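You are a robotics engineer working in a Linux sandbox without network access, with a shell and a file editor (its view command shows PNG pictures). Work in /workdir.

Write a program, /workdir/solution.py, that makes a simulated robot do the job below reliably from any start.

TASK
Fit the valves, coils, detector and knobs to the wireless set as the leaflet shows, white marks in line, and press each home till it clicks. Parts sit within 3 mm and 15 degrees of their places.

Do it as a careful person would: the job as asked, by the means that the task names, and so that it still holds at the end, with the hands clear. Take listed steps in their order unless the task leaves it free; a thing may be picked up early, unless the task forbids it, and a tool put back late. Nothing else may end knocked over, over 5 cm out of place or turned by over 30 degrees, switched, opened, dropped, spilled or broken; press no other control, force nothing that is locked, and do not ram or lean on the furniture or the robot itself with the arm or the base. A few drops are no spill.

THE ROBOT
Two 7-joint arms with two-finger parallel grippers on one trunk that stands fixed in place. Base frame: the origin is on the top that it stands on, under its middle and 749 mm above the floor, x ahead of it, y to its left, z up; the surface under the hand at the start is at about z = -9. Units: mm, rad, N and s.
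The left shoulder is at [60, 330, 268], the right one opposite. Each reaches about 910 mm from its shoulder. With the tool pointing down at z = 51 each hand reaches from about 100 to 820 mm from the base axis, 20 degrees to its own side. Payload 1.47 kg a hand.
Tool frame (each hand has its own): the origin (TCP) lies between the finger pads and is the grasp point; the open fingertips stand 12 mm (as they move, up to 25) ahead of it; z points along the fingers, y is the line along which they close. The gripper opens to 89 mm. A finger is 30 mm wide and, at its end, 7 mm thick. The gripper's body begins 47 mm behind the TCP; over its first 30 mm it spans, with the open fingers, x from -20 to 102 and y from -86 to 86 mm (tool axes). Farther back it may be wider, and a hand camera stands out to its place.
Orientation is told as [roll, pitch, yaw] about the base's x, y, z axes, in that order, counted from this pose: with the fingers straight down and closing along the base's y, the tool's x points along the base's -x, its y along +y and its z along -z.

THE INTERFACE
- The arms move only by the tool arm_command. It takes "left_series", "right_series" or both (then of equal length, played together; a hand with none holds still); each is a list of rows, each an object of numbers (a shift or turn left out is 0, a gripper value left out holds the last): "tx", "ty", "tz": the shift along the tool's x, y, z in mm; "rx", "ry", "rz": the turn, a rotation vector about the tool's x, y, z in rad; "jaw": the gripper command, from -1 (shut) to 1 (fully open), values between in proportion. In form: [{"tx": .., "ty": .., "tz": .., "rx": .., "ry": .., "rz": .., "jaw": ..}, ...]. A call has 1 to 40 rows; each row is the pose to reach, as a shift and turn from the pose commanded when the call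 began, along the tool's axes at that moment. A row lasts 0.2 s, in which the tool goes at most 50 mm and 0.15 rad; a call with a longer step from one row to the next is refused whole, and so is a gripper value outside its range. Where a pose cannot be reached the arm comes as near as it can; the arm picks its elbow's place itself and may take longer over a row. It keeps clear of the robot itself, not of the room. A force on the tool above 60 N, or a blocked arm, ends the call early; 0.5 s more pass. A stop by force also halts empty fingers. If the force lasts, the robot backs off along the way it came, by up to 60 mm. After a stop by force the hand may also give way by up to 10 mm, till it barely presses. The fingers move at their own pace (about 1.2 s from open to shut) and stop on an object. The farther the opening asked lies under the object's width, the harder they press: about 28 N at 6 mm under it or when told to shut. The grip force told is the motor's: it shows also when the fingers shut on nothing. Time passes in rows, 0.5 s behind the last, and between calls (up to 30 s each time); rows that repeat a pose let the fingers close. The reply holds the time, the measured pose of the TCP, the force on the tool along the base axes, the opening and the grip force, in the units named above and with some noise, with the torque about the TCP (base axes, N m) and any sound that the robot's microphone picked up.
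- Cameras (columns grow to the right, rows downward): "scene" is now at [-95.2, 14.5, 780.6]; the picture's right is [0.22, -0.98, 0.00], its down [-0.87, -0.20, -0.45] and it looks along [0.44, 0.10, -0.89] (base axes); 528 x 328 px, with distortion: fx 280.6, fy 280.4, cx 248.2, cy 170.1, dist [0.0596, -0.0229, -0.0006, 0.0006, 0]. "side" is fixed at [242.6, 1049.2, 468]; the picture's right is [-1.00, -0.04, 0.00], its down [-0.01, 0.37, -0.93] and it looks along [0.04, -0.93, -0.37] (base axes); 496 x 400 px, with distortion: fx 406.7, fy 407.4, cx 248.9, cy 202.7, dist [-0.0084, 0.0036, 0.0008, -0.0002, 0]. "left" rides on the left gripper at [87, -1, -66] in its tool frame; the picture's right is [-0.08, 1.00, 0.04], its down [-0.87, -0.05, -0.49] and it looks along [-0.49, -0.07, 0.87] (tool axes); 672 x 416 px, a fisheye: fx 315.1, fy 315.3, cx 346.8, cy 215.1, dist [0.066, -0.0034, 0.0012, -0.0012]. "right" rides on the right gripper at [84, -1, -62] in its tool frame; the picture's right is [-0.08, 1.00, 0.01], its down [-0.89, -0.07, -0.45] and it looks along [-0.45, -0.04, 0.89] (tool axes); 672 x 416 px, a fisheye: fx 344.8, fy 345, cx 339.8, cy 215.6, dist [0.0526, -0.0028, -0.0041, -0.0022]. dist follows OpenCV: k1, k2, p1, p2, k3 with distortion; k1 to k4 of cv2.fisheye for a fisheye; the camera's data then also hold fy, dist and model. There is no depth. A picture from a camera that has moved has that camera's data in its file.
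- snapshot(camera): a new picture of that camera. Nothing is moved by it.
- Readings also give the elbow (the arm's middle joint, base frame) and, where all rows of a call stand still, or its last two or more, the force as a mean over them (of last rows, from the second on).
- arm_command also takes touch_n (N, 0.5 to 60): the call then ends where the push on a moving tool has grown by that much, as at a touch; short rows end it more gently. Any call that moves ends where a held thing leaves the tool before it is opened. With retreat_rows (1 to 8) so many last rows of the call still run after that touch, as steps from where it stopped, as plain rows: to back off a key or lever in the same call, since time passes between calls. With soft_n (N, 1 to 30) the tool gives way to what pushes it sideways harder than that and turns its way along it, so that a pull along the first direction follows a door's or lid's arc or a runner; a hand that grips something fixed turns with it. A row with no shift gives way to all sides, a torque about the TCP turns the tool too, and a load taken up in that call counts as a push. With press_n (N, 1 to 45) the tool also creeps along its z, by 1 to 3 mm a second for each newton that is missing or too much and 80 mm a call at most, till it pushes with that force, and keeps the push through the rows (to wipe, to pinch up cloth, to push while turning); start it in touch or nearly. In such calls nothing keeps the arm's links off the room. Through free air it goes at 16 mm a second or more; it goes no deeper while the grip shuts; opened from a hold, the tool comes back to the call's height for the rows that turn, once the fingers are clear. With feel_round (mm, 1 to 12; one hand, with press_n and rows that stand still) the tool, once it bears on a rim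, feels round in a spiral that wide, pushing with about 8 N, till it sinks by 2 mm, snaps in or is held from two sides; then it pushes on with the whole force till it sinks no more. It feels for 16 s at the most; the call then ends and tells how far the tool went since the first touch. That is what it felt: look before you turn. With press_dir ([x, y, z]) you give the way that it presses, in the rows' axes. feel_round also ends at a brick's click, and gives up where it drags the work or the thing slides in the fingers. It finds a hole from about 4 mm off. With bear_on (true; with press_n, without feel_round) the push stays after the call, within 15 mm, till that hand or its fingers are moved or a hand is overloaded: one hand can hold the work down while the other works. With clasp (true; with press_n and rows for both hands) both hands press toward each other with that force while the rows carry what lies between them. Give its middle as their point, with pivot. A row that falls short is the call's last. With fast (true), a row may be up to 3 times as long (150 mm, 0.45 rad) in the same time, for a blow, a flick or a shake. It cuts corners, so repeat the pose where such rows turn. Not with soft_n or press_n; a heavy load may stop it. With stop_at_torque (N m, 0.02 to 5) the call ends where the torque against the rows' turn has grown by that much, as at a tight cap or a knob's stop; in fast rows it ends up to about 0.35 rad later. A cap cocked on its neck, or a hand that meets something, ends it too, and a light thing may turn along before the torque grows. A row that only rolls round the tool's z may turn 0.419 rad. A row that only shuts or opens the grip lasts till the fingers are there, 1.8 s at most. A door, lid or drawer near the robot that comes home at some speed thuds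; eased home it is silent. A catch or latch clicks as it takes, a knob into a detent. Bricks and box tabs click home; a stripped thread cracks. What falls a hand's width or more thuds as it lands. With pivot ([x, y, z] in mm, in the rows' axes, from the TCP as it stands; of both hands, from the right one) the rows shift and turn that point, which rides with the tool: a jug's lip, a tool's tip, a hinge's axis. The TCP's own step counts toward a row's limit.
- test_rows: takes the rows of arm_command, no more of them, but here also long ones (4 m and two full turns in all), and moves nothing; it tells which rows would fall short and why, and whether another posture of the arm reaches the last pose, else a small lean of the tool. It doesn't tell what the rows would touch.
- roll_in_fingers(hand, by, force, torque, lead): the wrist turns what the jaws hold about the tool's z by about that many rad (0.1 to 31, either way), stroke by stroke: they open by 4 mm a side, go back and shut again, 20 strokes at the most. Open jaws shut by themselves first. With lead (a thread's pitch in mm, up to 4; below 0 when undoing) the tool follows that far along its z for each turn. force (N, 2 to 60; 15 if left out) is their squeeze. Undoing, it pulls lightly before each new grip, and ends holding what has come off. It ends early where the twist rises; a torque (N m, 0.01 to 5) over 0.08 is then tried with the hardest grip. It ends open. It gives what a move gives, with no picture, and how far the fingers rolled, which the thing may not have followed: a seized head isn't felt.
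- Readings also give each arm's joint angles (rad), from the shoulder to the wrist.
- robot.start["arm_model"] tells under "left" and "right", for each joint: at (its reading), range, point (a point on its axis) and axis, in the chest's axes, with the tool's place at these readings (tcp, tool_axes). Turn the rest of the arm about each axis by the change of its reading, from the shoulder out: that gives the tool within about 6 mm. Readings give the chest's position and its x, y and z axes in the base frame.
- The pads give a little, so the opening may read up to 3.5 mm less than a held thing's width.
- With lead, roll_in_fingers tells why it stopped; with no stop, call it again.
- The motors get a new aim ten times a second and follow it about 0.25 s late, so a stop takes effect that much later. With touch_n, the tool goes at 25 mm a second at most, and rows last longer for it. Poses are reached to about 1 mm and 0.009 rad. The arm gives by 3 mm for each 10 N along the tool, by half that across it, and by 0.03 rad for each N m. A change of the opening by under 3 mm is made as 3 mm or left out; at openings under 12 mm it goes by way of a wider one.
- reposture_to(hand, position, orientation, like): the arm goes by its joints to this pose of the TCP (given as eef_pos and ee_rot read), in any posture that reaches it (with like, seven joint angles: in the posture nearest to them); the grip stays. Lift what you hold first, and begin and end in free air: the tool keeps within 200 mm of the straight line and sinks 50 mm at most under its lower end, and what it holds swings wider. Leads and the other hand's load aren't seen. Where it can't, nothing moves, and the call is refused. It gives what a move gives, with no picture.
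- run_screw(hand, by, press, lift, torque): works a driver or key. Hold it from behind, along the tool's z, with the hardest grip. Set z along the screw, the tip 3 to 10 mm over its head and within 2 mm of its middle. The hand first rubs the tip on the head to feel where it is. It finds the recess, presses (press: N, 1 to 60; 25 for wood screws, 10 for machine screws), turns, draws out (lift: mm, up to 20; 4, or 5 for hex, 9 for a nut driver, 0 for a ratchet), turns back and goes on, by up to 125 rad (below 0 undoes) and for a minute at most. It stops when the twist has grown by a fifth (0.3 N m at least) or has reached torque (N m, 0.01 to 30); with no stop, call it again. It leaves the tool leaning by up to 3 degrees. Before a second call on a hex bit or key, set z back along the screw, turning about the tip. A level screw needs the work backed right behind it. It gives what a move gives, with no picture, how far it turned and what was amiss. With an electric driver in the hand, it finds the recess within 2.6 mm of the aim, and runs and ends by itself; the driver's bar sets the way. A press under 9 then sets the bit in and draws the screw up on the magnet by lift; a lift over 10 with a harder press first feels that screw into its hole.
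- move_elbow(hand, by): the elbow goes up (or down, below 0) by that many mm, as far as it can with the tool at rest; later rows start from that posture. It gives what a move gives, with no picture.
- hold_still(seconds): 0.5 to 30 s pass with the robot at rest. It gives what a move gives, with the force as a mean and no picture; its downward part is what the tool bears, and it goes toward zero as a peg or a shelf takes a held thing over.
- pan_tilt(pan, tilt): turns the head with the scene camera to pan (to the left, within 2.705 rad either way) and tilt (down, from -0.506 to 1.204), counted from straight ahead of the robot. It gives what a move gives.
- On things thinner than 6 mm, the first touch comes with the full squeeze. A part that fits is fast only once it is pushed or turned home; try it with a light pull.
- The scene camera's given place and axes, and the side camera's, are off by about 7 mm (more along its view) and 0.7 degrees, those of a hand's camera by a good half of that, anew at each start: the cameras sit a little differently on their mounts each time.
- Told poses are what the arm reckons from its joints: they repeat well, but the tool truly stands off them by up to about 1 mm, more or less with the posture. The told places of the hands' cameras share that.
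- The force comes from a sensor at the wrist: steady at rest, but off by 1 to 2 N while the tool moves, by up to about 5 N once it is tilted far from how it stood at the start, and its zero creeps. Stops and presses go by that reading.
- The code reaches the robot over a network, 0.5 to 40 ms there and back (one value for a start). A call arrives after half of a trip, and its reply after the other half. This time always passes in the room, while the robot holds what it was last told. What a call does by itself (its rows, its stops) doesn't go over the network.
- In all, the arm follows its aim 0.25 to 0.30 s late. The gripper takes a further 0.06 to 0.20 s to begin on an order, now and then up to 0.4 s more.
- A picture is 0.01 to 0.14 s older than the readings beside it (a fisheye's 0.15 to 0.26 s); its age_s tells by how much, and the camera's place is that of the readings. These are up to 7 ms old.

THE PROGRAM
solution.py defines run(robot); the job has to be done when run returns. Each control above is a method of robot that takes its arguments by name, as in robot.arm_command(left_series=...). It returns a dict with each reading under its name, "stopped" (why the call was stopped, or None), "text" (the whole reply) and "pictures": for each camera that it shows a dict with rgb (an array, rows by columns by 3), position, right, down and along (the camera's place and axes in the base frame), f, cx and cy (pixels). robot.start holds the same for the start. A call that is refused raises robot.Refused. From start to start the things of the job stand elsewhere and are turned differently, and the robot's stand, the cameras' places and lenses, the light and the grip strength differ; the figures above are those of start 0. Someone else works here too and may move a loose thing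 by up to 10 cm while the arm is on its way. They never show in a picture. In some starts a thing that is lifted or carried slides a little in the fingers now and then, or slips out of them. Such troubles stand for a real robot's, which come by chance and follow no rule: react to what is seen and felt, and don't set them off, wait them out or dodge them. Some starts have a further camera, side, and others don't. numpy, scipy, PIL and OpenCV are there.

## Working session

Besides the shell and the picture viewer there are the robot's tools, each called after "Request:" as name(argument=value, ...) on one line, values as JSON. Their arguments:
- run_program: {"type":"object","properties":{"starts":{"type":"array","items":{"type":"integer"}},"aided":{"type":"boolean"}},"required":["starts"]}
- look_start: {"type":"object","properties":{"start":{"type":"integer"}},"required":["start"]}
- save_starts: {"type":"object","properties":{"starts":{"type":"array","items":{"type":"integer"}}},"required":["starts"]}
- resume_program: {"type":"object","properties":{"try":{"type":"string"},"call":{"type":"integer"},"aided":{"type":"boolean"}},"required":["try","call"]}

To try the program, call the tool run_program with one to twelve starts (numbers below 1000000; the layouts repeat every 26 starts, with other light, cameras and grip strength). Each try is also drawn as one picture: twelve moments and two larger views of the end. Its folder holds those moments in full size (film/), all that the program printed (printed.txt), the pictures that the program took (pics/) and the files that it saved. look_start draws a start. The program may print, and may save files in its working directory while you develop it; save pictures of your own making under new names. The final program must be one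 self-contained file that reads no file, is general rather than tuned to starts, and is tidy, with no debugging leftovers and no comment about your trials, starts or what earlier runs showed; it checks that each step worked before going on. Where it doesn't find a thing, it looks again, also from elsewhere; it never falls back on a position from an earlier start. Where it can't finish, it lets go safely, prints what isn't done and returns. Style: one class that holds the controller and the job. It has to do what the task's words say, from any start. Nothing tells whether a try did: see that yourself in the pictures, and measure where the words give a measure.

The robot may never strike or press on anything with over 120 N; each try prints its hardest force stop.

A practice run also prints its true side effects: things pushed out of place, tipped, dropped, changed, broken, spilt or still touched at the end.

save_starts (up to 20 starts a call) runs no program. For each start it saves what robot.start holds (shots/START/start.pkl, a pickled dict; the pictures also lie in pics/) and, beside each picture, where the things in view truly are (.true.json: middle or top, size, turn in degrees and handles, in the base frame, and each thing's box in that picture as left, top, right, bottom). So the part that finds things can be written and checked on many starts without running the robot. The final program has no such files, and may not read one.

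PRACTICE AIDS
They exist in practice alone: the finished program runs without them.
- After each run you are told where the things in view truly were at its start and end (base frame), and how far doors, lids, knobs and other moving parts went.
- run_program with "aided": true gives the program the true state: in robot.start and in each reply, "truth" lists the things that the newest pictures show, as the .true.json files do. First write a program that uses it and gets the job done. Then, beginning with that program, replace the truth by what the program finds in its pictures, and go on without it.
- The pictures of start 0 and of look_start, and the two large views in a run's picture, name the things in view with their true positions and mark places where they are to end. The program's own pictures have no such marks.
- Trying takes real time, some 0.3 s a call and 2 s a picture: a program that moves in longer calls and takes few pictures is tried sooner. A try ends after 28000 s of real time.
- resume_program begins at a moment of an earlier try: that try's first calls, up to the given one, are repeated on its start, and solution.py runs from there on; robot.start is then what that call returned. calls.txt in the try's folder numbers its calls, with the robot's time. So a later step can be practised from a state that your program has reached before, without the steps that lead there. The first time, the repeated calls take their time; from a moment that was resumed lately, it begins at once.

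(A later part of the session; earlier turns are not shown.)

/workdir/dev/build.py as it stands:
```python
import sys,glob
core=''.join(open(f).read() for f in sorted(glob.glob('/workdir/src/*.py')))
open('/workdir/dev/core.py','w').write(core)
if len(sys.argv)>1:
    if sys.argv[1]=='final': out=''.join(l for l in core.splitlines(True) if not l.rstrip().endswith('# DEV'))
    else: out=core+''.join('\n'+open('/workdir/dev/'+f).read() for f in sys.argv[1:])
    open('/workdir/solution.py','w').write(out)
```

```bash
cd /workdir; cat src/f_look.py
```

```text
    # ------------------------------------------------------------ finding things

    def calibrate(self, views, deck, scale, reaches):
        """Takes over the deck's pose, the scale and the cameras' mounts if the views bear them out."""
        mounts, deck, scale, share = calibrate(views, self.mount, deck, scale, reaches)
        if share > 0.6:
            self.mount, self.deck, self.scale = mounts, deck, scale
            self.table = deck[2, 3] - DECK_HEIGHT * scale
        for view in views:
            view.camera = view.tool @ self.mount[view.hand]
        return share > 0.6

    def find_set(self):
        plan = floor_plan(self.views, (0, -750), (950, 750), next(self.floors()), 5, above=70)
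        poses = shift((self.table + DECK_HEIGHT) * Z) @ turn(np.outer(circle(90), Z))
        found = [(score, pose, scale) for scale in (0.96, 1.04)
                 for score, pose in itertools.islice(matches(plan, scaled(set_model(), scale), poses), 10)]
        found.sort(key=lambda match: -match[0])
        return any(self.calibrate(self.views, pose @ turn(flip * Z), scale, (10, 8, 6, 4, 3, 2))
                   for flip in (0, np.pi) for _, pose, scale in found)

    def fixed_furniture(self):
        """The set with what stands out of its deck, and the leaflet."""
        shapes = [box(-DECK_HEIGHT / 2 * Z, (350, 180, DECK_HEIGHT))]
        shapes += [piece.points for piece in set_model() if piece.faces is not None]
        shapes += [lathe([(3, 0), (3, 14.3)], at, sides=6) for at in (*DIALS, SMALL_SHAFT)]
        found = [obstacle("set", apply(self.deck, self.scale * shape)) for shape in shapes]
        leaflet = leaflet_shape(shared_features(self.views), self.table)
        return found + ([] if leaflet is None else [obstacle("leaflet", leaflet)])

    def sightings(self, thing, plans, close_views=()):
        """Where some plans show a thing, as (belief up to 1, pose), checked in the best views of each spot."""
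        floor, covers = plans[0].floor, plans[0].covers
        guesses, found = [], []
        if thing.pose is not None and -5 < apply(thing.pose, thing.hull)[:, 2].min() - floor.height < 35:
            guesses.append((plans[0], 0.55, thing.pose))
        for poses in thing.rests:
            poses = shift(floor.height * Z) @ poses
            height = apply(poses[0], thing.model[0].points)[:, 2].max()
            plan = min(plans, key=lambda plan: abs(plan.points[0, 0, 2] - height))
            guesses += itertools.islice(((plan, score, pose) for score, pose in matches(plan, thing.model, poses)
                                         if not self.in_block(thing, pose)), 4 if len(plan.views) == 1 else 10)
        for plan, score, pose in guesses:
            spot = norm(plan.points - apply(pose, thing.middle)).argmin()
            best = np.argsort(-plan.worth.reshape(len(plan.views), -1)[:, spot])[:4]
            views = close_views or [plan.views[i] for i in best]
            if close_views:
                pose, share = settle_askew(views, thing, pose, floor, covers)
            else:
                pose, share = settle(views, thing.model, pose, covers)
            middle = apply(pose, thing.middle)
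            if (all(distance_to(cover.faces, middle) > 0 for cover in covers)
                    and has_colour(views, thing.model[0], pose) and not self.in_block(thing, pose)):
                found.append((score * share, pose))
                thing.dbg2 = getattr(thing, 'dbg2', []) + [(score, share, pose)]  # DEV
        return found

    def floors(self):
        """What a part may lie on: the table top and the deck."""
        yield Record(name="table", height=self.table, sides=self.top, tone=np.zeros(3))
        sides = faces_of(apply(self.deck, self.scale * box(0, np.array([326, 156, 1])))[:, :2])
        yield Record(name="set", height=self.deck[2, 3], sides=sides, tone=np.array(TONES["deck"]))

    def find_all(self, things, covers):
        """Gives each thing the place in the survey that shows it best and is not taken."""
        plans = [floor_plan(self.views, (-60, -820), (1020, 820), next(self.floors()), pitch, covers, above)
                 for pitch, above in ((3, 15), (4, 75))]
        found = [(belief, thing, pose) for thing in things
                 for belief, pose in self.sightings(thing, plans)]
        for belief, thing, pose in sorted(found, key=lambda sighting: -sighting[0]):
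            thing.dbg = getattr(thing, 'dbg', []) + [(belief, apply(pose, thing.middle), self.taken(thing, pose))]  # DEV
            if belief > 0.2 and thing.pose is None and not self.taken(thing, pose):
                thing.pose = pose
        self.plan = plans[0]

    def look(self, hand):
        """A new view from where the hand is, once it has come to rest."""
        self.call("hold_still", seconds=0.5)
        picture = self.picture(hand)
        tool = camera_pose(picture) @ inverse(self.told_mount[hand])
        self.aim[hand] = tool
        view = make_view(picture, hand, tool, self.opening(hand), self.mount[hand])
        if self.plan:
            pixels = project(view, self.plan.points[::3, ::3])
            bare = (self.plan.seen & (norm(self.plan.tones) < 0.1))[::3, ::3] & in_frame(view, pixels)
            bare &= sample(uncovered(view, self.furniture, 3), pixels) > 0.9
            if bare.any():
                view.cast = np.median(tone(sample(view.rgb, pixels))[bare], 0)
        return view

    def look_at(self, hands, target, ways, distance, rolls=circle(8)):
        """A view of a target along the handiest of some ways, or None if no hand gets there."""
        for _ in range(3):
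            options = [(cost, hand, posture) for hand in hands for cost, posture
                       in zip(*self.viewpoints(hand, target, ways, distance, rolls))]
            cost, hand, posture = min(options, key=lambda option: option[0])
            if np.isinf(cost):
                distance += 50
                continue
            try:
                self.travel(hand, posture)
            except RuntimeError:
                continue
            return self.look(hand)
        return None

    def survey(self, offset=(0, 0, 0)):
        """Takes new views of the whole table."""
        views = []
        for hand in HANDS:
            foot = self.arms[hand].points[0] * (1, 1, 0)
            for x, y, roll in SURVEY:
                target = np.array([x, y * SIDE[hand], 0.0]) + offset
                eye = foot + unit(target - foot) * np.clip(norm(target - foot), 300, 640) + 440 * Z
                eye[0] = max(eye[0], 190)
                for turns in ([0], [-30, 30, -60, 60]):
                    rolls = SIDE[hand] * deg(roll + np.array(turns))
                    views.append(self.look_at([hand], target, [target - eye], norm(target - eye), rolls))
                    if views[-1]:
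                        break
        if not any(views):
            raise RuntimeError("no hand can look round")
        self.views = [view for view in views if view]
        even_out(self.views)

    def views_of_set(self, hands):
        views = [self.look_at([hand], self.deck[:3, 3], 0.6 * heading(side + deg([-30, 0, 30])) - Z, 250)
                 for hand in hands for side in circle(3)]
        return [view for view in views if view]

    def take_stock(self):
        """Finds the table, the set, the leaflet, the wooden blocks and the parts."""
        self.furniture = [obstacle("unknown", box(900 * X, (1400, 2400, 570)))]
        for hand in HANDS:
            self.rise(hand, max(350 - self.tool(hand)[2, 3], 0))
        for offset in (0, 0, 0), (60, 60, 0), (-40, -80, 0):
            self.survey(offset)
            self.top = table_top(plan_view(self.views, (-50, -900), (1150, 900), self.table, 10))
            if self.find_set():
                break
        else:
            raise RuntimeError("the set is nowhere to be seen")
        self.furniture = self.fixed_furniture()
        self.views += self.views_of_set(HANDS[::-1])
        self.calibrate(self.views, self.deck, self.scale, (5, 3, 2, 2))
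        even_out(self.views)
        self.furniture = self.fixed_furniture()
        for block in make_blocks(self.scale):
            self.find_all([block], self.covers() + self.furniture[-1:])
            if block.pose is not None:
                self.furniture.append(obstacle("block", apply(block.pose, block.hull)))
        self.parts = make_parts(self.scale)
        self.find_all(self.parts, self.covers())

    def covers(self):
        """What may hide a loose part."""
        fitted = [obstacle(part.name, apply(part.pose, part.hull)) for part in self.parts if part.fitted]
        plates = [obstacle("plate", box(arm.points[0] * (1, 1, 0) - 10 * Z, (168, 124, 20)))
                  for arm in self.arms.values()]
        return (trunk_obstacles(self.arms, self.reading["head pan, tilt"][0]) + plates + fitted
                + [thing for thing in self.furniture if thing.name in ("set", "leaflet")])

    def in_block(self, thing, pose):
        """Whether a thing would lie inside a wooden block, whose holes look much like knobs."""
        return any(distance_to(block.faces, apply(pose, thing.middle) - 3 * Z) < 0
                   for block in self.furniture if block.name == "block")

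    def taken(self, thing, pose):
        """Whether another part is known to lie where this thing seems to."""
        return any(norm(apply(part.pose, part.middle) - apply(pose, thing.middle)) < 25
                   for part in self.parts if part.pose is not None and part is not thing)

    def ranked(self, part, sightings, near, radius):
        """Sightings of a part, best first; doubtful are those far off and those where the fingers missed it."""
        found = []
        for belief, pose in sightings:
            middle = apply(pose, part.middle)
            doubt = 0.25 * norm(middle - near) / radius + (0.1 if part.astray else 0.01) * times_missed(part, middle)
            if not self.taken(part, pose):
                found.append((belief - doubt, pose))
        print("spot", part.name, [(round(b, 2), round(norm(apply(p, part.middle) - near)), round(p[2, 2], 2)) for b, p in sorted(found, key=lambda s: -s[0])[:3]])  # DEV
        return sorted(found, key=lambda sighting: -sighting[0])

    def spot(self, part, distance, radius, least):
        """Looks from two sides at where a part is thought to be; gives the poses that the views bear out."""
        near, part.views = apply(part.pose, part.middle), []
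        for slopes in (0.1, 0.45), (0.45, 0.8):
            slopes = (0.75,) if part.kind == "valve" and stands(part) else slopes
            ways = unit(np.vstack([slope * heading(circle(6)) - Z for slope in slopes]))
            for view in part.views:
                ways = ways[ways @ unit(near - view.camera[:3, 3]) < 0.88]
            part.views += filter(None, [self.look_at(HANDS, near, ways, distance)])
        if not part.views:
            return []
        plans = [floor_plan(part.views[:1], near - radius, near + radius, floor, 2.5, self.covers())
                 for floor in itertools.islice(self.floors(), 1 + part.astray)]
        for other in self.parts:
            if other is not part and other.pose is not None and not other.fitted:
                was = apply(other.pose, other.middle)
                found = self.ranked(other, self.sightings(other, plans[:1]), was, 250) if norm(was - near) < 120 else []
                if found and found[0][0] > 0.45:
                    other.pose = found[0][1]
        found = [sighting for plan in plans for sighting in self.sightings(part, [plan], part.views)]
        return [pose for belief, pose in self.ranked(part, found, near, radius) if belief > least - 0.06 * part.astray]

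    def leads(self, part):
        """Yields poses in which a part may lie: as last known, somewhere round there, anywhere on the table."""
        if part.pose is not None:
            yield part.pose
            yield from self.spot(part, 330, 300, 0.12)[:2]
        for _ in range(2):
            part.pose = None
            self.survey(self.random.uniform(-50, 50, 3) * (1, 1, 0))
            self.find_all([other for other in self.parts if other.pose is None], self.covers())
            if part.pose is not None:
                yield part.pose
            if part.astray:
                yield from self.deck @ shift(np.outer((-90, 90), X)) @ part.rests[0][0]

    def locate(self, part):
        """Finds a part anew from close by."""
        for lead in self.leads(part):
            part.pose = lead
            found = self.spot(part, 210, 170, 0.25)
            if found:
                part.pose = found[0]
                print("located", off(part, part.pose))  # DEV
                return
        part.pose = None
        raise LookupError("it is nowhere to be seen")

    def read_mark(self, part):
        """Turns an upright part's pose to where its white mark is, looking from more sides if need be."""
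        target = apply(part.pose, 20 * Z)
        first = target - part.views[0].camera[:3, 3]
        for side in deg([180, 90, 270, 0, 135, 225, 315, 45, 0]) + np.arctan2(first[1], first[0]):
            angle, plainness = mark_angle(part.views, part, part.pose, self.scale)
            print("mark", np.degrees(angle), plainness)  # DEV
            if plainness > 0.2:
                part.pose = part.pose @ turn(angle * Z)
                return
            ways = np.vstack([slope * heading(side + deg([-12, 12])) - Z for slope in (0.85, 0.6)])
            view = self.look_at(HANDS, target, ways, 190)
            if view:
                self.confirm(part, view)
        raise RuntimeError("its white mark is not to be seen")

    def find_foot(self, part):
        """Tells the two ends of the small knob apart by the hole in its foot."""
        ends = [part.pose, part.pose @ turn(np.pi * X, part.middle)]
        for _ in range(2):
            for view, (pose, other) in itertools.product(part.views, (ends, ends[::-1])):
                if unit((pose - view.camera)[:3, 3]) @ pose[:3, 2] > 0.45:
                    part.pose = pose if shows_hole(view, pose) else other
                    return
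            ways = np.outer((-1, -0.7, 0.7, 1), part.pose[:3, 2]) - Z
            part.views += filter(None, [self.look_at(HANDS, apply(part.pose, part.middle), ways, 190)])

    def confirm(self, part, view):
        """Checks that a part still lies where it did, and measures its pose more closely."""
        covers = self.covers()
        pose, share = settle([view], part.model, part.pose, covers)
        print("confirm", share, apart(pose, part.pose, part.middle))  # DEV
        if share < 0.35 or apart(pose, part.pose, part.middle)[0] > 10:
            raise RuntimeError("it is no longer where it was")
        part.views.append(view)
        both, common = settle(part.views, part.model, part.pose, covers)
        if common > share - 0.2:
            pose = fit([view], part.model, both, (1, 1, 0.02, 5e-4, 5e-4, 0.02), (5, 3, 3), covers)[0]
        else:
            part.views = [view]
        print("  both", common, apart(pose, both, part.middle), "low", apply(pose, part.hull)[:, 2].min() - self.table, pose[2, :3], off(part, pose))  # DEV
        part.pose = pose

    def follow_set(self, view):
        """Measures how the set has shifted; if it has been moved far, looks for it anew."""
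        before = self.deck
        covers = [thing for thing in self.covers() if thing.name != "set"]
        covers.append(obstacle("load", apply(view.tool @ self.held.grip, self.held.part.hull)))
        deck, share = max((fit([view], scaled(set_model(), self.scale), before,
                               (3, 3, 0.05, 1e-5, 1e-5, 0.01), reaches, covers)
                           for reaches in ((5, 3, 2), (18, 12, 8, 5, 3, 2))), key=lambda found: found[1])
        print("deck", share, (deck - self.deck)[:3, 3])  # DEV
        lost = share < 0.3
        if share > 0.62:
            self.deck = deck
        elif lost and not self.calibrate(self.views_of_set([view.hand]), before, self.scale, (8, 5, 3, 2)):
            self.survey()
            self.find_set()
        change = self.deck @ inverse(before)
        self.furniture = [obstacle("set", apply(change, thing.points)) if thing.name == "set" else thing
                          for thing in self.furniture]
        for part in self.parts:
            if part.fitted:
                part.pose = change @ part.pose
        if lost:
            self.held.part.misses += 1
            raise RuntimeError("the set did not show where it had stood")
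        return change
```

```bash
cd /workdir; cat src/g_plan.py
```

```text
    # ------------------------------------------------------------ planning a transfer

    def margin(self):
        """The least room for the fingers: a grip is chosen with some to spare for how it turns out."""
        return -1.0 if self.held else 1.5

    def grip_costs(self, hand, part, poses, grips, above):
        """Costs and postures (poses by grips) for holding a part at each pose by each grip."""
        tools = (poses[:, None] @ grips).reshape(-1, 4, 4)
        balls = self.balls_for(hand, part)
        cost, postures = np.full(len(tools), np.inf), np.zeros((len(tools), 7))
        level = (abs(tools[:, 2, 1]) < 0.52) & (tools[:, 2, 2] < 0.1)
        cost[level], postures[level] = self.reach(hand, tools[level], balls, self.obstacles(hand, part),
                                                  above, self.margin())
        cost += 12 * tools[:, 2, 1] ** 2
        return cost.reshape(len(poses), len(grips)), postures.reshape(len(poses), len(grips), 7)

    def seats(self, part):
        """The poses in which a part is rightly fitted."""
        count = 1 if part.marked else 4 if part.kind == "knob" else 2
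        return self.deck @ part.seat @ turn(np.outer(circle(count), Z))

    def seat_costs(self, hand, part, grips):
        """As grip_costs, for pressing a part home: best from straight above, with its mark in view."""
        cost, postures = self.grip_costs(hand, part, self.seats(part), grips, part.entry + LIFT)
        cost += 3.3 * np.clip(np.arccos(np.clip(-grips[:, 2, 2], -1, 1)) - 0.15, 0, 2)
        if part.kind == "valve":
            cost += 1.5 * (1 + grips[:, 1, 0])
        if part.kind == "knob":
            cost += 4 * (grips[:, 2, 2] > -0.5)
        return cost, postures

    def room(self, part, points):
        """How far points lie from the table's edge and from everything but the part."""
        gaps = [distance_to(thing.faces, points) for thing in self.obstacles("left", part)]
        return np.min(gaps + [-40 - distance_to(self.top, points[..., :2])], 0)

    def free_spots(self, part, count=12):
        """Bare places on the table, near the part and its seat but spread out, and their costs."""
        known = np.concatenate([thing.points for thing in self.obstacles("left") if thing.low[2] < 30])
        places = self.plan.points[::8, ::8].reshape(-1, 3)
        mottled = np.uint8(~self.plan.seen | (norm(self.plan.tones) > 0.25))
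        bare = cv2.distanceTransform(1 - mottled, cv2.DIST_L2, 3)[::8, ::8].ravel() * self.plan.pitch
        among = 50 - distance_to(faces_of(known[:, :2]), places[:, :2])
        room = np.min([bare, among, self.room(part, places)], 0)
        detour = norm(places - part.pose[:3, 3]) + norm(places - self.seats(part)[0, :3, 3])
        cramped = np.clip([110 - room, 0.6 * (260 - places[:, 0])], 0, None).sum(0)
        cost = np.where(room > 45, detour / 500 + cramped / 40, np.inf)
        spots, left = [], cost.copy()
        while len(spots) < count and np.isfinite(left.min()):
            spots.append(left.argmin())
            left[norm(places - places[spots[-1]]) < 90] = np.inf
        return places[spots] * (1, 1, 0) + self.table * Z, cost[spots]

    def onward_costs(self, part, poses, worst=18.0):
        """For poses in which a part rests alike, roughly the cost of bringing it from each to its seat."""
        usual, lying = part.grip_kinds[0], poses[0, 2, 2] < 0.9
        onward, tools = np.full(len(poses), worst), poses[0] @ usual.poses
        for hand in HANDS:
            clear = self.hand_cost(tools, self.balls_for(hand, part), [], 1.5) == 0
            fitting = clear & (abs(tools[:, 2, 1]) < 0.14)
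            grips = usual.poses[fitting]
            seating = 11 + 5 * np.maximum(grips[:, 2, 2], -0.7)
            if not (part.marked and lying):
                seating = np.minimum(seating + 4, self.seat_costs(hand, part, grips)[0].min(0))
            seating += usual.cost[fitting]
            few = varied(grips, seating)
            taking = self.grip_costs(hand, part, poses, grips[few], LIFT)[0]
            onward = np.minimum(onward, (taking + seating[few]).min(1, initial=np.inf))
        return onward

    def stopovers(self, part):
        """For each way to put a part down, the poses in which to do so and the costs of going on."""
        spots, spot_cost = self.free_spots(part)
        places = (shift(spots)[:, None] @ turn(np.outer(circle(8), Z))).reshape(-1, 4, 4)
        for (rest, *_), tilt in itertools.zip_longest(part.rests, part.rocks):
            if apply(rest, part.hull)[:, 2].min() > 1 or rest[2, 2] < -0.9 < part.pose[2, 2]:
                continue
            onward = self.onward_costs(part, places @ rest).reshape(-1, 8)
            if part.marked and rest[2, 2] > 0.9:
                onward[:] = onward.mean(1, keepdims=True)
            cost = (onward + spot_cost[:, None]).ravel() + 2 + 3 * part.moves
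            yield places @ rest, cost
            if tilt:
                yield places @ resting(part.hull, tilt, [0]), cost + 2

    def drags(self, part, rolls):
        """The best moves along the table that bring a part nearer or into the open."""
        hull = apply(part.pose, part.hull)
        angle, length = grid(circle(32), (30, 60, 100, 150, 220)).T
        moves = length[:, None] * heading(angle + np.arctan2(*part.pose[1::-1, 2]))
        swept = np.array([self.room(part, hull + share * moves[:, None]).min(1) for share in np.linspace(0, 1, 12)])
        outward = min((hull.mean(0) - arm.points[0] for arm in self.arms.values()), key=norm)
        stretch = np.maximum(norm(outward + moves), 720)
        cost = (stretch - np.minimum(swept[-1], 90) + (0.3 + rolls * abs(np.sin(angle))) * length) / 40
        free = np.flatnonzero((swept.min(0) > np.minimum(swept[0], 4) - 2) & (stretch < max(norm(outward), 800)))
        if not len(free) or hull[:, 2].max() > self.table + 55:
            return []
        cost = cost[free] + self.onward_costs(part, shift(moves[free]) @ part.pose, worst=28.0)
        return moves[free[np.argsort(cost)[:48]]]

    def holds_on(self, part):
        """For each hand, the grips by which it can take a part (or holds it), their costs and postures."""
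        if self.held:
            hand = self.held.hand
            return [(hand, inverse(self.held.grip)[None], np.zeros(1), self.posture(hand)[None])]
        found = []
        for hand in HANDS:
            (cost,), (postures,) = self.grip_costs(hand, part, part.pose[None], part.grips.poses, LIFT)
            good = np.isfinite(cost)
            if good.any():
                found.append((hand, part.grips.poses[good], (cost + part.grips.cost)[good], postures[good]))
        return found

    def plan_transfer(self, part):
        """The best way to bring a part to its seat, or else to a spot from which that can be done."""
        def consider(hand, grips, taking, starts, goals, cost, postures, final):
            cost = cost + taking + 0.1 * abs(postures - starts).max(2)
            if cost.size:
                goal, grip = np.unravel_index(cost.argmin(), cost.shape)
                plans.append(Record(cost=cost.min(), taking=taking[grip], hand=hand, grip=grips[grip],
                                    goal=goals[goal] @ (np.eye(4) if final else squaring(grips)[grip]),
                                    over_part=starts[grip], over_goal=postures[goal, grip], final=final))
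                plans[-1].dbg = round(np.degrees(np.arccos(-grips[grip][2, 2].clip(-1, 1)))), round(float(taking[grip]), 1)  # DEV

        holds, plans = self.holds_on(part), [Record(cost=np.inf, taking=np.inf)]
        if stands(part) or not part.marked:
            for hold in holds:
                cost, postures = self.seat_costs(hold[0], part, hold[1])
                consider(*hold, self.seats(part), cost + 3 * max(part.misses - 1, 0) ** 2, postures, True)
        if holds and min(plan.cost for plan in plans) > 6:
            for (goals, onward), (hand, grips, taking, starts) in itertools.product(self.stopovers(part), holds):
                squared = squaring(grips) @ grips
                tools = goals[0] @ squared
                laying = self.hand_cost(tools, self.balls_for(hand, part), [], self.margin())
                laying += 6 * np.clip(tools[:, 2, 2] + 0.7, 0, 1) ** 2
                few = varied(squared, taking + laying)
                cost, postures = self.grip_costs(hand, part, goals, squared[few], LIFT)
                cost += onward[:, None] + laying[few]
                consider(hand, grips[few], taking[few], starts[few], goals, cost, postures, False)
        return min(plans, key=lambda plan: plan.cost)
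```

```bash
cd /workdir; cat src/h_job.py; cat dev/proxy.py dev/x_run.py
```

```text
    # ------------------------------------------------------------ handling a part

    def holds(self, hand, part, slack=np.inf):
        return abs(self.opening(hand) - part.grips.width) < slack and self.reading[hand + "_gripper_force"] > 3

    def at_seat(self, part):
        distance, angle = apart(part.pose, self.seats(part))
        return bool(((distance < 3) & (angle < deg(15))).any())

    def take(self, part):
        """Finds a part and picks it up, or first drags it clear if it lies too close to something."""
        self.locate(part)
        if part.name == "small knob":
            self.find_foot(part)
        part.grips = part.grip_kinds[-1 if part.pose[2, 2] < -0.7 else 0]
        if part.marked and stands(part):
            self.read_mark(part)
        plan = self.plan_transfer(part)
        keep(self, part)  # DEV
        if plan.taking > 11 + 9 * part.moves:
            part.missed_at.append(apply(part.pose, part.middle))
            if self.drag(part):
                return
        if np.isinf(plan.cost):
            raise RuntimeError("no hand can take it where it lies")
        print("PLAN", part.name, plan.hand, plan.final, round(plan.cost, 1), plan.dbg, part.pose[:3, 3], plan.goal[:3, 3])  # DEV
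        hand = plan.hand
        self.set_jaw(hand, part.grips.width + 2 * PLAY)
        self.travel(hand, plan.over_part)
        self.confirm(part, self.look(hand))
        tool = part.pose @ plan.grip
        self.move(hand, self.lifted(tool, 35), step=15)
        touched = self.move(hand, tool, step=8, touch_n=7)
        if apart(self.tool(hand), tool)[0] < 3.5:
            if touched:
                self.rise(hand, 1)
            self.set_jaw(hand, part.grips.width - 9)
        if not self.holds(hand, part, slack=4.5):
            self.mishaps.append((hand, plan.over_part))
            part.missed_at.append(apply(part.pose, part.middle))
            self.set_jaw(hand, part.grips.width + 2 * PLAY)
            raise RuntimeError("the fingers missed it")
        grip = inverse(self.tool(hand)) @ part.pose
        grip[1, 3] = inverse(plan.grip)[1, 3]
        self.held = Record(hand=hand, part=part, grip=grip)
        if part.astray and self.rise(hand, 12, step=2, touch_n=7):
            part.missed_at.append(apply(part.pose, part.middle))
            part.fitted = self.at_seat(part)
            self.let_go(part.pose)
            raise RuntimeError("it does not come away")
        self.rise(hand, LIFT, step=12)
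        self.measure_grip(self.look(hand))

    def touch(self, part, points, move):
        """Sets the shut fingertips on a point, best the first, so that they can go on by a move; gives the hand."""
        options = []
        for hand, (index, point) in itertools.product(HANDS, enumerate(points)):
            tools, fall = shift(point) @ fingertip_poses(), (point[2] - self.table - 5) * move.any()
            balls, others = hand_balls(0, 0, self.mount[hand]), self.obstacles(hand, part)
            beside = point[2] < self.table + 6
            cost, postures = self.reach(hand, tools, balls, self.obstacles(hand) if beside else others, LIFT)
            for share in 0.5, 1:
                good = np.isfinite(cost)
                later = self.reach(hand, shift(share * (move - fall * Z)) @ tools[good], balls, others, LIFT)[0]
                cost[good] = np.maximum(cost[good], later)
            cost += 15 * (1 + tools[:, 2, 2]) + 1.5 * index
            options.append((cost.min(), hand, postures[cost.argmin()], tools[cost.argmin()]))
        cost, hand, posture, tool = min(options, key=lambda option: option[0])
        if np.isinf(cost):
            return None
        self.set_jaw(hand, 0)
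        self.travel(hand, posture)
        self.mishaps.append((hand, posture))
        self.move(hand, self.lifted(tool, 30), step=8, touch_n=4)
        if not self.move(hand, self.lifted(tool, 3), step=2.5, touch_n=3):
            self.move(hand, shift(-8 * Z) @ tool, step=1.5, touch_n=3)
        return hand

    def drag(self, part):
        """Draws a part nearer or into the open with the shut fingertips; tells if it could.

        By turns they bear on top of it or rake it from behind; what would roll is always raked.
        """
        hull, middle, waist = apply(part.pose, part.hull), apply(part.pose, part.middle), part.grips.waist
        along = {"coil": (waist, 18, 2 * waist - 18), "valve": (14, waist)}.get(part.kind, [14])
        on_top = apply(part.pose, np.outer(along, Z))
        on_top[:, 2] = hull[:, 2].max()
        on_top[0, 2] -= 8 * (part.kind == "coil")
        rolls = part.kind in ("knob", "valve") and abs(part.pose[2, 2]) < 0.7
        rakes = times_missed(part, middle) % 2 == (part.kind == "knob")
        for move in self.drags(part, rolls):
            points, way = on_top, unit(move)
            if rakes or rolls and abs(way @ part.pose[:3, 2]) < 0.97:
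                points = middle - np.outer(((middle - hull) @ way).max() + np.array([9, 20, 33]), way)
                points[:, 2], move = self.table + 5, min(norm(move) + 10, 70) * way
            hand = self.touch(part, points, move)
            if hand:
                say("drag" if points is on_top else "rake", part.name, move.round(), self.aim[hand][:3, 2])  # DEV
                self.move(hand, shift(move) @ self.aim[hand], step=4, press_n=5 if points is on_top else 3,
                          press_dir=(-self.aim[hand][2, :3]).tolist())
                self.rise(hand, LIFT)
                part.pose, part.moves = shift(move) @ part.pose, part.moves + 0.3
                return True
        return False

    def measure_grip(self, view):
        """Checks how the part lies in the fingers, and finds it anew if it has slid or swung in them."""
        held, part = self.held, self.held.part
        if not self.holds(held.hand, part):
            raise RuntimeError("it slipped out of the fingers")
        was = view.tool @ held.grip  # DEV
        pose = pose_in_hand(view, part, held.grip)
        if part.kind == "valve" and stands(part):
            angle, plainness = mark_angle([view], part, pose, self.scale)
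            print("  mark in hand", np.degrees(angle), plainness)  # DEV
            if plainness > 0.3:
                pose = pose @ turn(angle * Z)
        print("grip", (inverse(view.tool) @ pose - held.grip)[:3, 3], np.degrees(rotation_of(inverse(view.tool) @ pose @ inverse(held.grip))), off(part, pose))  # DEV
        dump("grip", view, part, was, pose, self.deck, self.scale)  # DEV
        held.grip = inverse(view.tool) @ pose

    def let_go(self, pose):
        """Opens the fingers on a part that now rests in a pose, and lifts them clear."""
        hand, part, self.held = self.held.hand, self.held.part, None
        part.pose = pose
        self.set_jaw(hand, part.grips.width + 2 * PLAY)
        self.rise(hand, LIFT, step=12)

    def deliver(self, part):
        """Carries the held part to its seat, or to a spot from which it can be taken better."""
        plan = self.plan_transfer(part)
        if np.isinf(plan.cost):
            self.put_away()
            raise RuntimeError("there is no place to bring it to")
        print("GOAL", part.name, plan.final, round(plan.cost, 1), plan.goal[:3, 3])  # DEV
        self.travel(plan.hand, plan.over_goal)
        view = self.look(plan.hand)
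        self.measure_grip(view)
        if plan.final:
            self.insert(part, plan.hand, self.follow_set(view) @ plan.goal)
        else:
            self.set_down(part, plan.hand, plan.goal)

    def set_down(self, part, hand, goal):
        tool = goal @ inverse(self.held.grip)
        if self.move(hand, shift(8 * Z) @ tool, step=8, touch_n=5):
            self.measure_grip(self.look(hand))
            self.furniture.append(obstacle("unknown", box(goal[:3, 3], np.full(3, 40))))
            raise RuntimeError("something lies where it was to be put down")
        self.move(hand, shift(-5 * Z) @ tool, step=1, touch_n=3)
        part.moves, part.misses, part.astray = part.moves + 1, 0, False
        self.let_go(goal)

    def press(self, part, hand, home, idle):
        """Presses down ever harder, giving way sideways, till the part clicks or the fingers slide.

        Gives how far the tool has stayed above the height at which the part would be home.
        """
        for _ in range(30):
            force = self.force(hand) - idle
            left = self.tool(hand)[2, 3] - home
            if part.fitted or left < -4.5 or force[2] > (48 if left < 7 else 22):
                break
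            if self.move(hand, shift(np.r_[0.15 * force[:2], -1.5]) @ self.aim[hand], rest=2):
                break
        say("PRESS", part.name, part.fitted, round(force[2]), round(left, 1)) if not part.fitted else print("PRESS", part.name, force, left)  # DEV
        self.move(hand, self.tool(hand), step=4)
        return left

    def line_up(self, hand, tool):
        """Brings the tool to a pose close by, making up for what the arm falls short."""
        for _ in range(3):
            self.move(hand, tool, step=4, rest=1)
            self.aim[hand] = self.tool(hand)
            if norm((self.aim[hand] - tool)[:2, 3]) < 0.5:
                break

    def feel_in(self, part, hand, tool):
        """Sets the held part lightly on its seat, on one spot after another, till it sinks in."""
        for offset in probes() @ frame(tool[:3, 1], Z, 0)[:3, :2].T:
            self.line_up(hand, shift(offset + (part.entry + 4) * Z) @ tool)
            self.move(hand, shift(offset + (part.entry - 6) * Z) @ tool, step=1.5, touch_n=5)
            depth = part.entry + (tool - self.tool(hand))[2, 3]
            print("probe", offset[:2], round(depth, 1))  # DEV
            if depth > 3.5:
                return True
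            self.rise(hand, 5, step=4)
            if depth < -3.5:
                break
        return False

    def insert(self, part, hand, goal):
        """Lines the held part up over its seat, feels it in and presses it home."""
        if part.kind == "valve":
            goal = goal @ turn(deg((0, 5, -5)[part.misses % 3]) * Z)
        self.move(hand, shift((part.entry + HOVER) * Z) @ goal @ inverse(self.held.grip), step=12, touch_n=7)
        view, idle = self.look(hand), self.force(hand)
        self.measure_grip(view)
        goal = self.follow_set(view) @ goal
        tool = goal @ inverse(self.held.grip)
        left = self.press(part, hand, tool[2, 3], idle) if self.feel_in(part, hand, tool) else part.entry
        if left > 7 and not part.fitted:
            part.misses += 1
            raise RuntimeError("it did not find its way in")
        part.seated = True
        self.let_go(goal)

    def press_from_above(self, part):
        """Presses a part that sits in its seat but has not clicked, with the shut fingertips."""
        part.seated, part.astray = False, True
        top = apply(part.pose, part.hull[:, 2].max() * Z)
        hand = self.touch(part, [top], np.zeros(3))
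        if not hand:
            raise RuntimeError("no hand can press it")
        fingertips = apply(self.tool(hand), grid((-15, 15), (-7, 7), [tip_ahead(0)]))[:, 2].min()
        self.press(part, hand, self.tool(hand)[2, 3] + top[2] - fingertips, self.force(hand))
        self.rise(hand, LIFT)
        if not part.fitted:
            raise RuntimeError("it does not click")

    def floor_under(self, part, pose):
        """The pose in which a part comes to lie if it sinks straight down from a pose."""
        height = max((floor.height for floor in self.floors() if distance_to(floor.sides, pose[:2, 3]) < 10),
                     default=self.table)
        return shift((height - apply(pose, part.hull)[:, 2].min()) * Z) @ pose

    def back_off(self):
        """After a failed step: gives up a part that has left the fingers, and lifts a low hand."""
        held = self.held
        if held and not self.holds(held.hand, held.part):
            held.part.astray = True
            self.let_go(self.floor_under(held.part, self.tool(held.hand) @ held.grip))
        for hand in HANDS:
            if self.tool(hand)[2, 3] < 180:
                self.rise(hand, 40, step=12)

    def put_away(self):
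        """Lowers the held part till it rests on something, and lets it go."""
        hand, part, grip = self.held.hand, self.held.part, self.held.grip
        self.move(hand, self.floor_under(part, self.tool(hand) @ grip) @ inverse(grip), step=8, touch_n=4)
        part.astray = True
        self.let_go(self.tool(hand) @ grip)

    # ------------------------------------------------------------ the whole job

    def next_step(self, part):
        if self.held:
            self.deliver(part)
        elif part.seated:
            self.press_from_above(part)
        else:
            self.take(part)

    def fit_part(self, part):
        """Takes one step after another with a part till it has clicked home, or leaves it be."""
        for _ in range(16):
            if part.fitted:
                break
            try:
                self.next_step(part)
            except LookupError as trouble:
                say("LOST", part.name, repr(trouble)[:90])  # DEV
                part.trouble = trouble
                break
            except (RuntimeError, ValueError, self.robot.Refused) as trouble:
                say("TROUBLE", part.name, str(trouble)[:90] if isinstance(trouble, RuntimeError) else _tb.format_exc()[-600:])  # DEV
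                self.troubles = getattr(self, "troubles", 0) + 1  # DEV
                part.trouble = trouble
                self.back_off()
                assert self.troubles < 14, "stuck"  # DEV
        if self.held:
            self.put_away()

    def withdraw(self):
        """Lets go and parks the arms; one that finds no way there is lifted clear."""
        if self.held:
            self.put_away()
        for hand in HANDS:
            try:
                self.park(hand)
            except (RuntimeError, TimeoutError):
                self.rise(hand, 60)

    def run(self):
        try:
            self.take_stock()
            for part in 2 * self.parts:
                self.fit_part(part)
        except (RuntimeError, TimeoutError, ValueError, self.robot.Refused) as trouble:
            print(f"The job is not done: {trouble}.")
        self.withdraw()
        for part in self.parts:
            if not part.fitted:
                print(f"The {part.name} is not fitted: {part.trouble}.")
                say("NOT FITTED", part.name)  # DEV


def run(robot):
    WirelessSetJob(robot).run()
import pickle as _pk, time as _tm, sys as _sys, builtins as _bi, traceback as _tb
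np.set_printoptions(precision=2,suppress=True,linewidth=200)
_log=open('log.txt','w')
def print(*a): _bi.print(*a,file=_log,flush=True)
def say(*a): _bi.print(*a); print(*a)
class Proxy:
    def __init__(s,r,verbose=True):
        s._r=r; s.start=r.start; s.Refused=r.Refused; s._f=open('calls.pk','wb'); s.n=0; s.v=verbose; s.truth={}; s._put('start',{},r.start); s._cpu=_tm.process_time(); s.t0=_tm.time()
    def _put(s,n,kw,r):
        if isinstance(r,dict):
            if r.get('pictures'): s.last_truth=r.get('truth') or []
            for t in r.get('truth') or []:
                k=t['name']
                if k=='tuning knob' and k in s.truth and np.linalg.norm(np.subtract(s.truth[k]['centre'],t['centre']))>25: k+='2'
                s.truth[k]=t
            r=dict(r); r['pictures']={c:dict(p,rgb=cv2.imencode('.png',p['rgb'])[1]) for c,p in r.get('pictures',{}).items()}
        _pk.dump((n,kw,r),s._f); s._f.flush()
    def __getattr__(s,n):
        def f(**kw):
            cpu=_tm.process_time()-s._cpu; s.n+=1; assert s.n<1800 and _tm.process_time()<600,'too long'
            names=[x.name for x in _tb.extract_stack()]; names=names[len(names)-names[::-1].index('run'):]
            who='/'.join([x for x in names if x not in('call','f','picture')][-3:])
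            try: r=getattr(s._r,n)(**kw)
            except s.Refused as e:
                s._put(n,kw,str(e)); print(f'  #{s.n} {who} REFUSED {e}'); s._cpu=_tm.process_time(); raise
            s._put(n,kw,r)
            h=kw.get('hand') or ('left' if 'left_series' in kw else 'right' if 'right_series' in kw else s.__dict__.get('h','left')); s.h=h
            o={k:v for k,v in kw.items() if not k.endswith('series') and k not in('hand','position','orientation','like','press_dir')}
            if n=='test_rows':
                if 'short' in r['text']: print(f'  #{s.n} {who}',r['text'][:300])
            elif n=='snapshot': print(f'  #{s.n} {who} snap {kw["camera"]}'+(f' cpu {cpu:.1f}' if cpu>.5 else ''))
            elif s.v:
                ex=[l for l in r['text'].splitlines() if not l.startswith(('left_','right_','time_s','chest','head pan','left joints','right joints'))]
                print(f"  #{s.n} {who} {h[0]} t{r['time_s']} p{r[h+'_eef_pos']} F{r[h+'_contact_force']} w{r[h+'_gripper_width']} g{r[h+'_gripper_force']} {o or ''} {' | '.join(ex)[:300]}"+(f' cpu {cpu:.1f}' if cpu>.5 else ''))
            s._cpu=_tm.process_time()
            return r
        return f
_dump=open('dump.pk','wb')
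def dump(tag,view,part,*a): _pk.dump((tag,_P.n,view.hand,view.tool,view.camera,part.name,*a),_dump); _dump.flush()
def keep(job,part):
    st={k:v for k,v in job.__dict__.items() if k in('aim','mount','told_mount','table','scale','deck','top','mishaps','furniture')}
    st['reading']={k:v for k,v in job.reading.items() if k not in('pictures','truth')}
    st['parts']=[dict(pose=p.pose,fitted=p.fitted,moves=p.moves,misses=p.misses) for p in job.parts]
    _pk.dump(('keep',_P.n,[p is part for p in job.parts].index(True),st),_dump); _dump.flush()
def off(part,pose):
    T=[t for k,t in _P.truth.items() if k.startswith(part.name)]
    if not T: return ''
    m=apply(pose,part.middle); t=min(T,key=lambda t:norm(m-t['centre']))
    return f"OFF {m-t['centre']} yaw {(np.degrees(np.arctan2(pose[1,0],pose[0,0]))-t['yaw']+180)%360-180:.1f} tilt {t.get('tilt')}"
def verdict(j):
    _P.snapshot(camera='scene'); T=_P.last_truth
    S=[t for t in T if t['name']=='wireless set']
    if not S: return
    s=S[0]['size'][0]/350; D=shift([*S[0]['centre'][:2],S[0]['foot_top_z'][0]+66.5*s])@turn(deg(S[0]['yaw'])*Z); o=[]; ok=True
    for p in j.parts:
        m=apply(D@p.seat,p.middle); t=min([t for t in T if t['name']==p.name],key=lambda t:norm(m-t['centre']),default=None)
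        if not t: o.append('?'); continue
        a=(t['yaw']-S[0]['yaw']+180)%360-180; d=norm(m-t['centre']); ok&=d<4 and (abs(a)<13 or not p.marked)
        o.append(f'{d:.0f}'+(f'/{a:.0f}' if p.marked else ''))
    say('VERDICT','OK' if ok else 'FAIL',*o)
def run(robot):
    global _P
    _P=Proxy(robot); j=WirelessSetJob(_P)
    try: j.run(); verdict(j)
    except Exception: say(_tb.format_exc()[-900:])
    say('real',round(_tm.time()-_P.t0),'cpu',round(_tm.process_time()))
```

```bash
cd /workdir/dev; python3 build.py final; wc ../solution.py; awk 'length>110' ../solution.py | wc -l; awk 'length>110 {print FILENAME":"FNR": "length}' ../src/*.py | wc -l; python3 -m pyflakes ../solution.py 2>&1 | head; python3 -m pycodestyle --version 2>&1 | head -1; awk 'length>110 {print FNR": "length": "$0}' ../solution.py; ls ../runs | tail -5; ls ../runs/024_start297 2>/dev/null; cat ../dev/sm.sh
```

```text
 1908 11831 98586 ../solution.py
23
32
python3.13: No module named pyflakes
python3.13: No module named pycodestyle
284: 112:     """Spots round the aim at which to feel for a seat: across and along the line in which the fingers close."""
866: 113:             np.r_[lathe([(55 + 0.73 * berth, 30)], foot + 0.7 * berth * X), lathe([(55 + berth, 0)], shoulder)])]
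949: 112:                 min(parts, key=lambda part: norm((self.deck @ part.seat - hands)[:, :2, 3]).min()).fitted = home
1023: 112:         cost += 0.3 * postures[:, 2] ** 2 + 0.1 * postures[:, 4] ** 2 + 15 * np.maximum(postures[:, 3] - 2.9, 0)
1048: 112:                 extra = np.where(good, np.maximum(extra, self.arm_cost(hand, found, obstacles, margin)), np.inf)
1097: 111:         obstacles = [slimmed(thing, apply(tools, balls[:, :3]), balls[:, 3]) for thing in self.obstacles(hand)]
1098: 118:         obstacles = [thing if thing.name == hand else slimmed(thing, *link_balls(*joints)[:2]) for thing in obstacles]
1102: 113:             for (rise, a), (_, b) in sorted(itertools.product(*trees), key=lambda pair: pair[0][0] + pair[1][0]):
1114: 114:                 from_a, from_b = (self.way_is_free(hand, end[-1], via, balls, obstacles, least) for end in (a, b))
1222: 111:         """Where some plans show a thing, as (belief up to 1, pose), checked in the best views of each spot."""
1231: 113:             guesses += itertools.islice(((plan, score, pose) for score, pose in matches(plan, thing.model, poses)
1232: 111:                                          if not self.in_block(thing, pose)), 4 if len(plan.views) == 1 else 10)
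1362: 112:         """Sightings of a part, best first; doubtful are those far off and those where the fingers missed it."""
1366: 117:             doubt = 0.25 * norm(middle - near) / radius + (0.1 if part.astray else 0.01) * times_missed(part, middle)
1387: 120:                 found = self.ranked(other, self.sightings(other, plans[:1]), was, 250) if norm(was - near) < 120 else []
1391: 119:         return [pose for belief, pose in self.ranked(part, found, near, radius) if belief > least - 0.06 * part.astray]
1394: 112:         """Yields poses in which a part may lie: as last known, somewhere round there, anywhere on the table."""
1575: 116:         swept = np.array([self.room(part, hull + share * moves[:, None]).min(1) for share in np.linspace(0, 1, 12)])
1579: 113:         free = np.flatnonzero((swept.min(0) > np.minimum(swept[0], 4) - 2) & (stretch < max(norm(outward), 800)))
1614: 113:             for (goals, onward), (hand, grips, taking, starts) in itertools.product(self.stopovers(part), holds):
1628: 111:         return abs(self.opening(hand) - part.grips.width) < slack and self.reading[hand + "_gripper_force"] > 3
1677: 116:         """Sets the shut fingertips on a point, best the first, so that they can go on by a move; gives the hand."""
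1686: 112:                 later = self.reach(hand, shift(share * (move - fall * Z)) @ tools[good], balls, others, LIFT)[0]
024_start294
024_start295
024_start297
024_start298
024_start331
calls.pk
calls.txt
dump.pk
film
film.png
log.txt
pics
printed.txt
solution.py
#!/bin/bash
f=$(ls -d /workdir/runs/*_start$1 | tail -1)/log.txt
grep -v "^  #" $f | sed -E 's/np.float64\(([-0-9]*\.[0-9]{0,2})[^)]*\)/\1/g; s/([0-9]\.[0-9]{2})[0-9]+/\1/g; s/  +/ /g'
```

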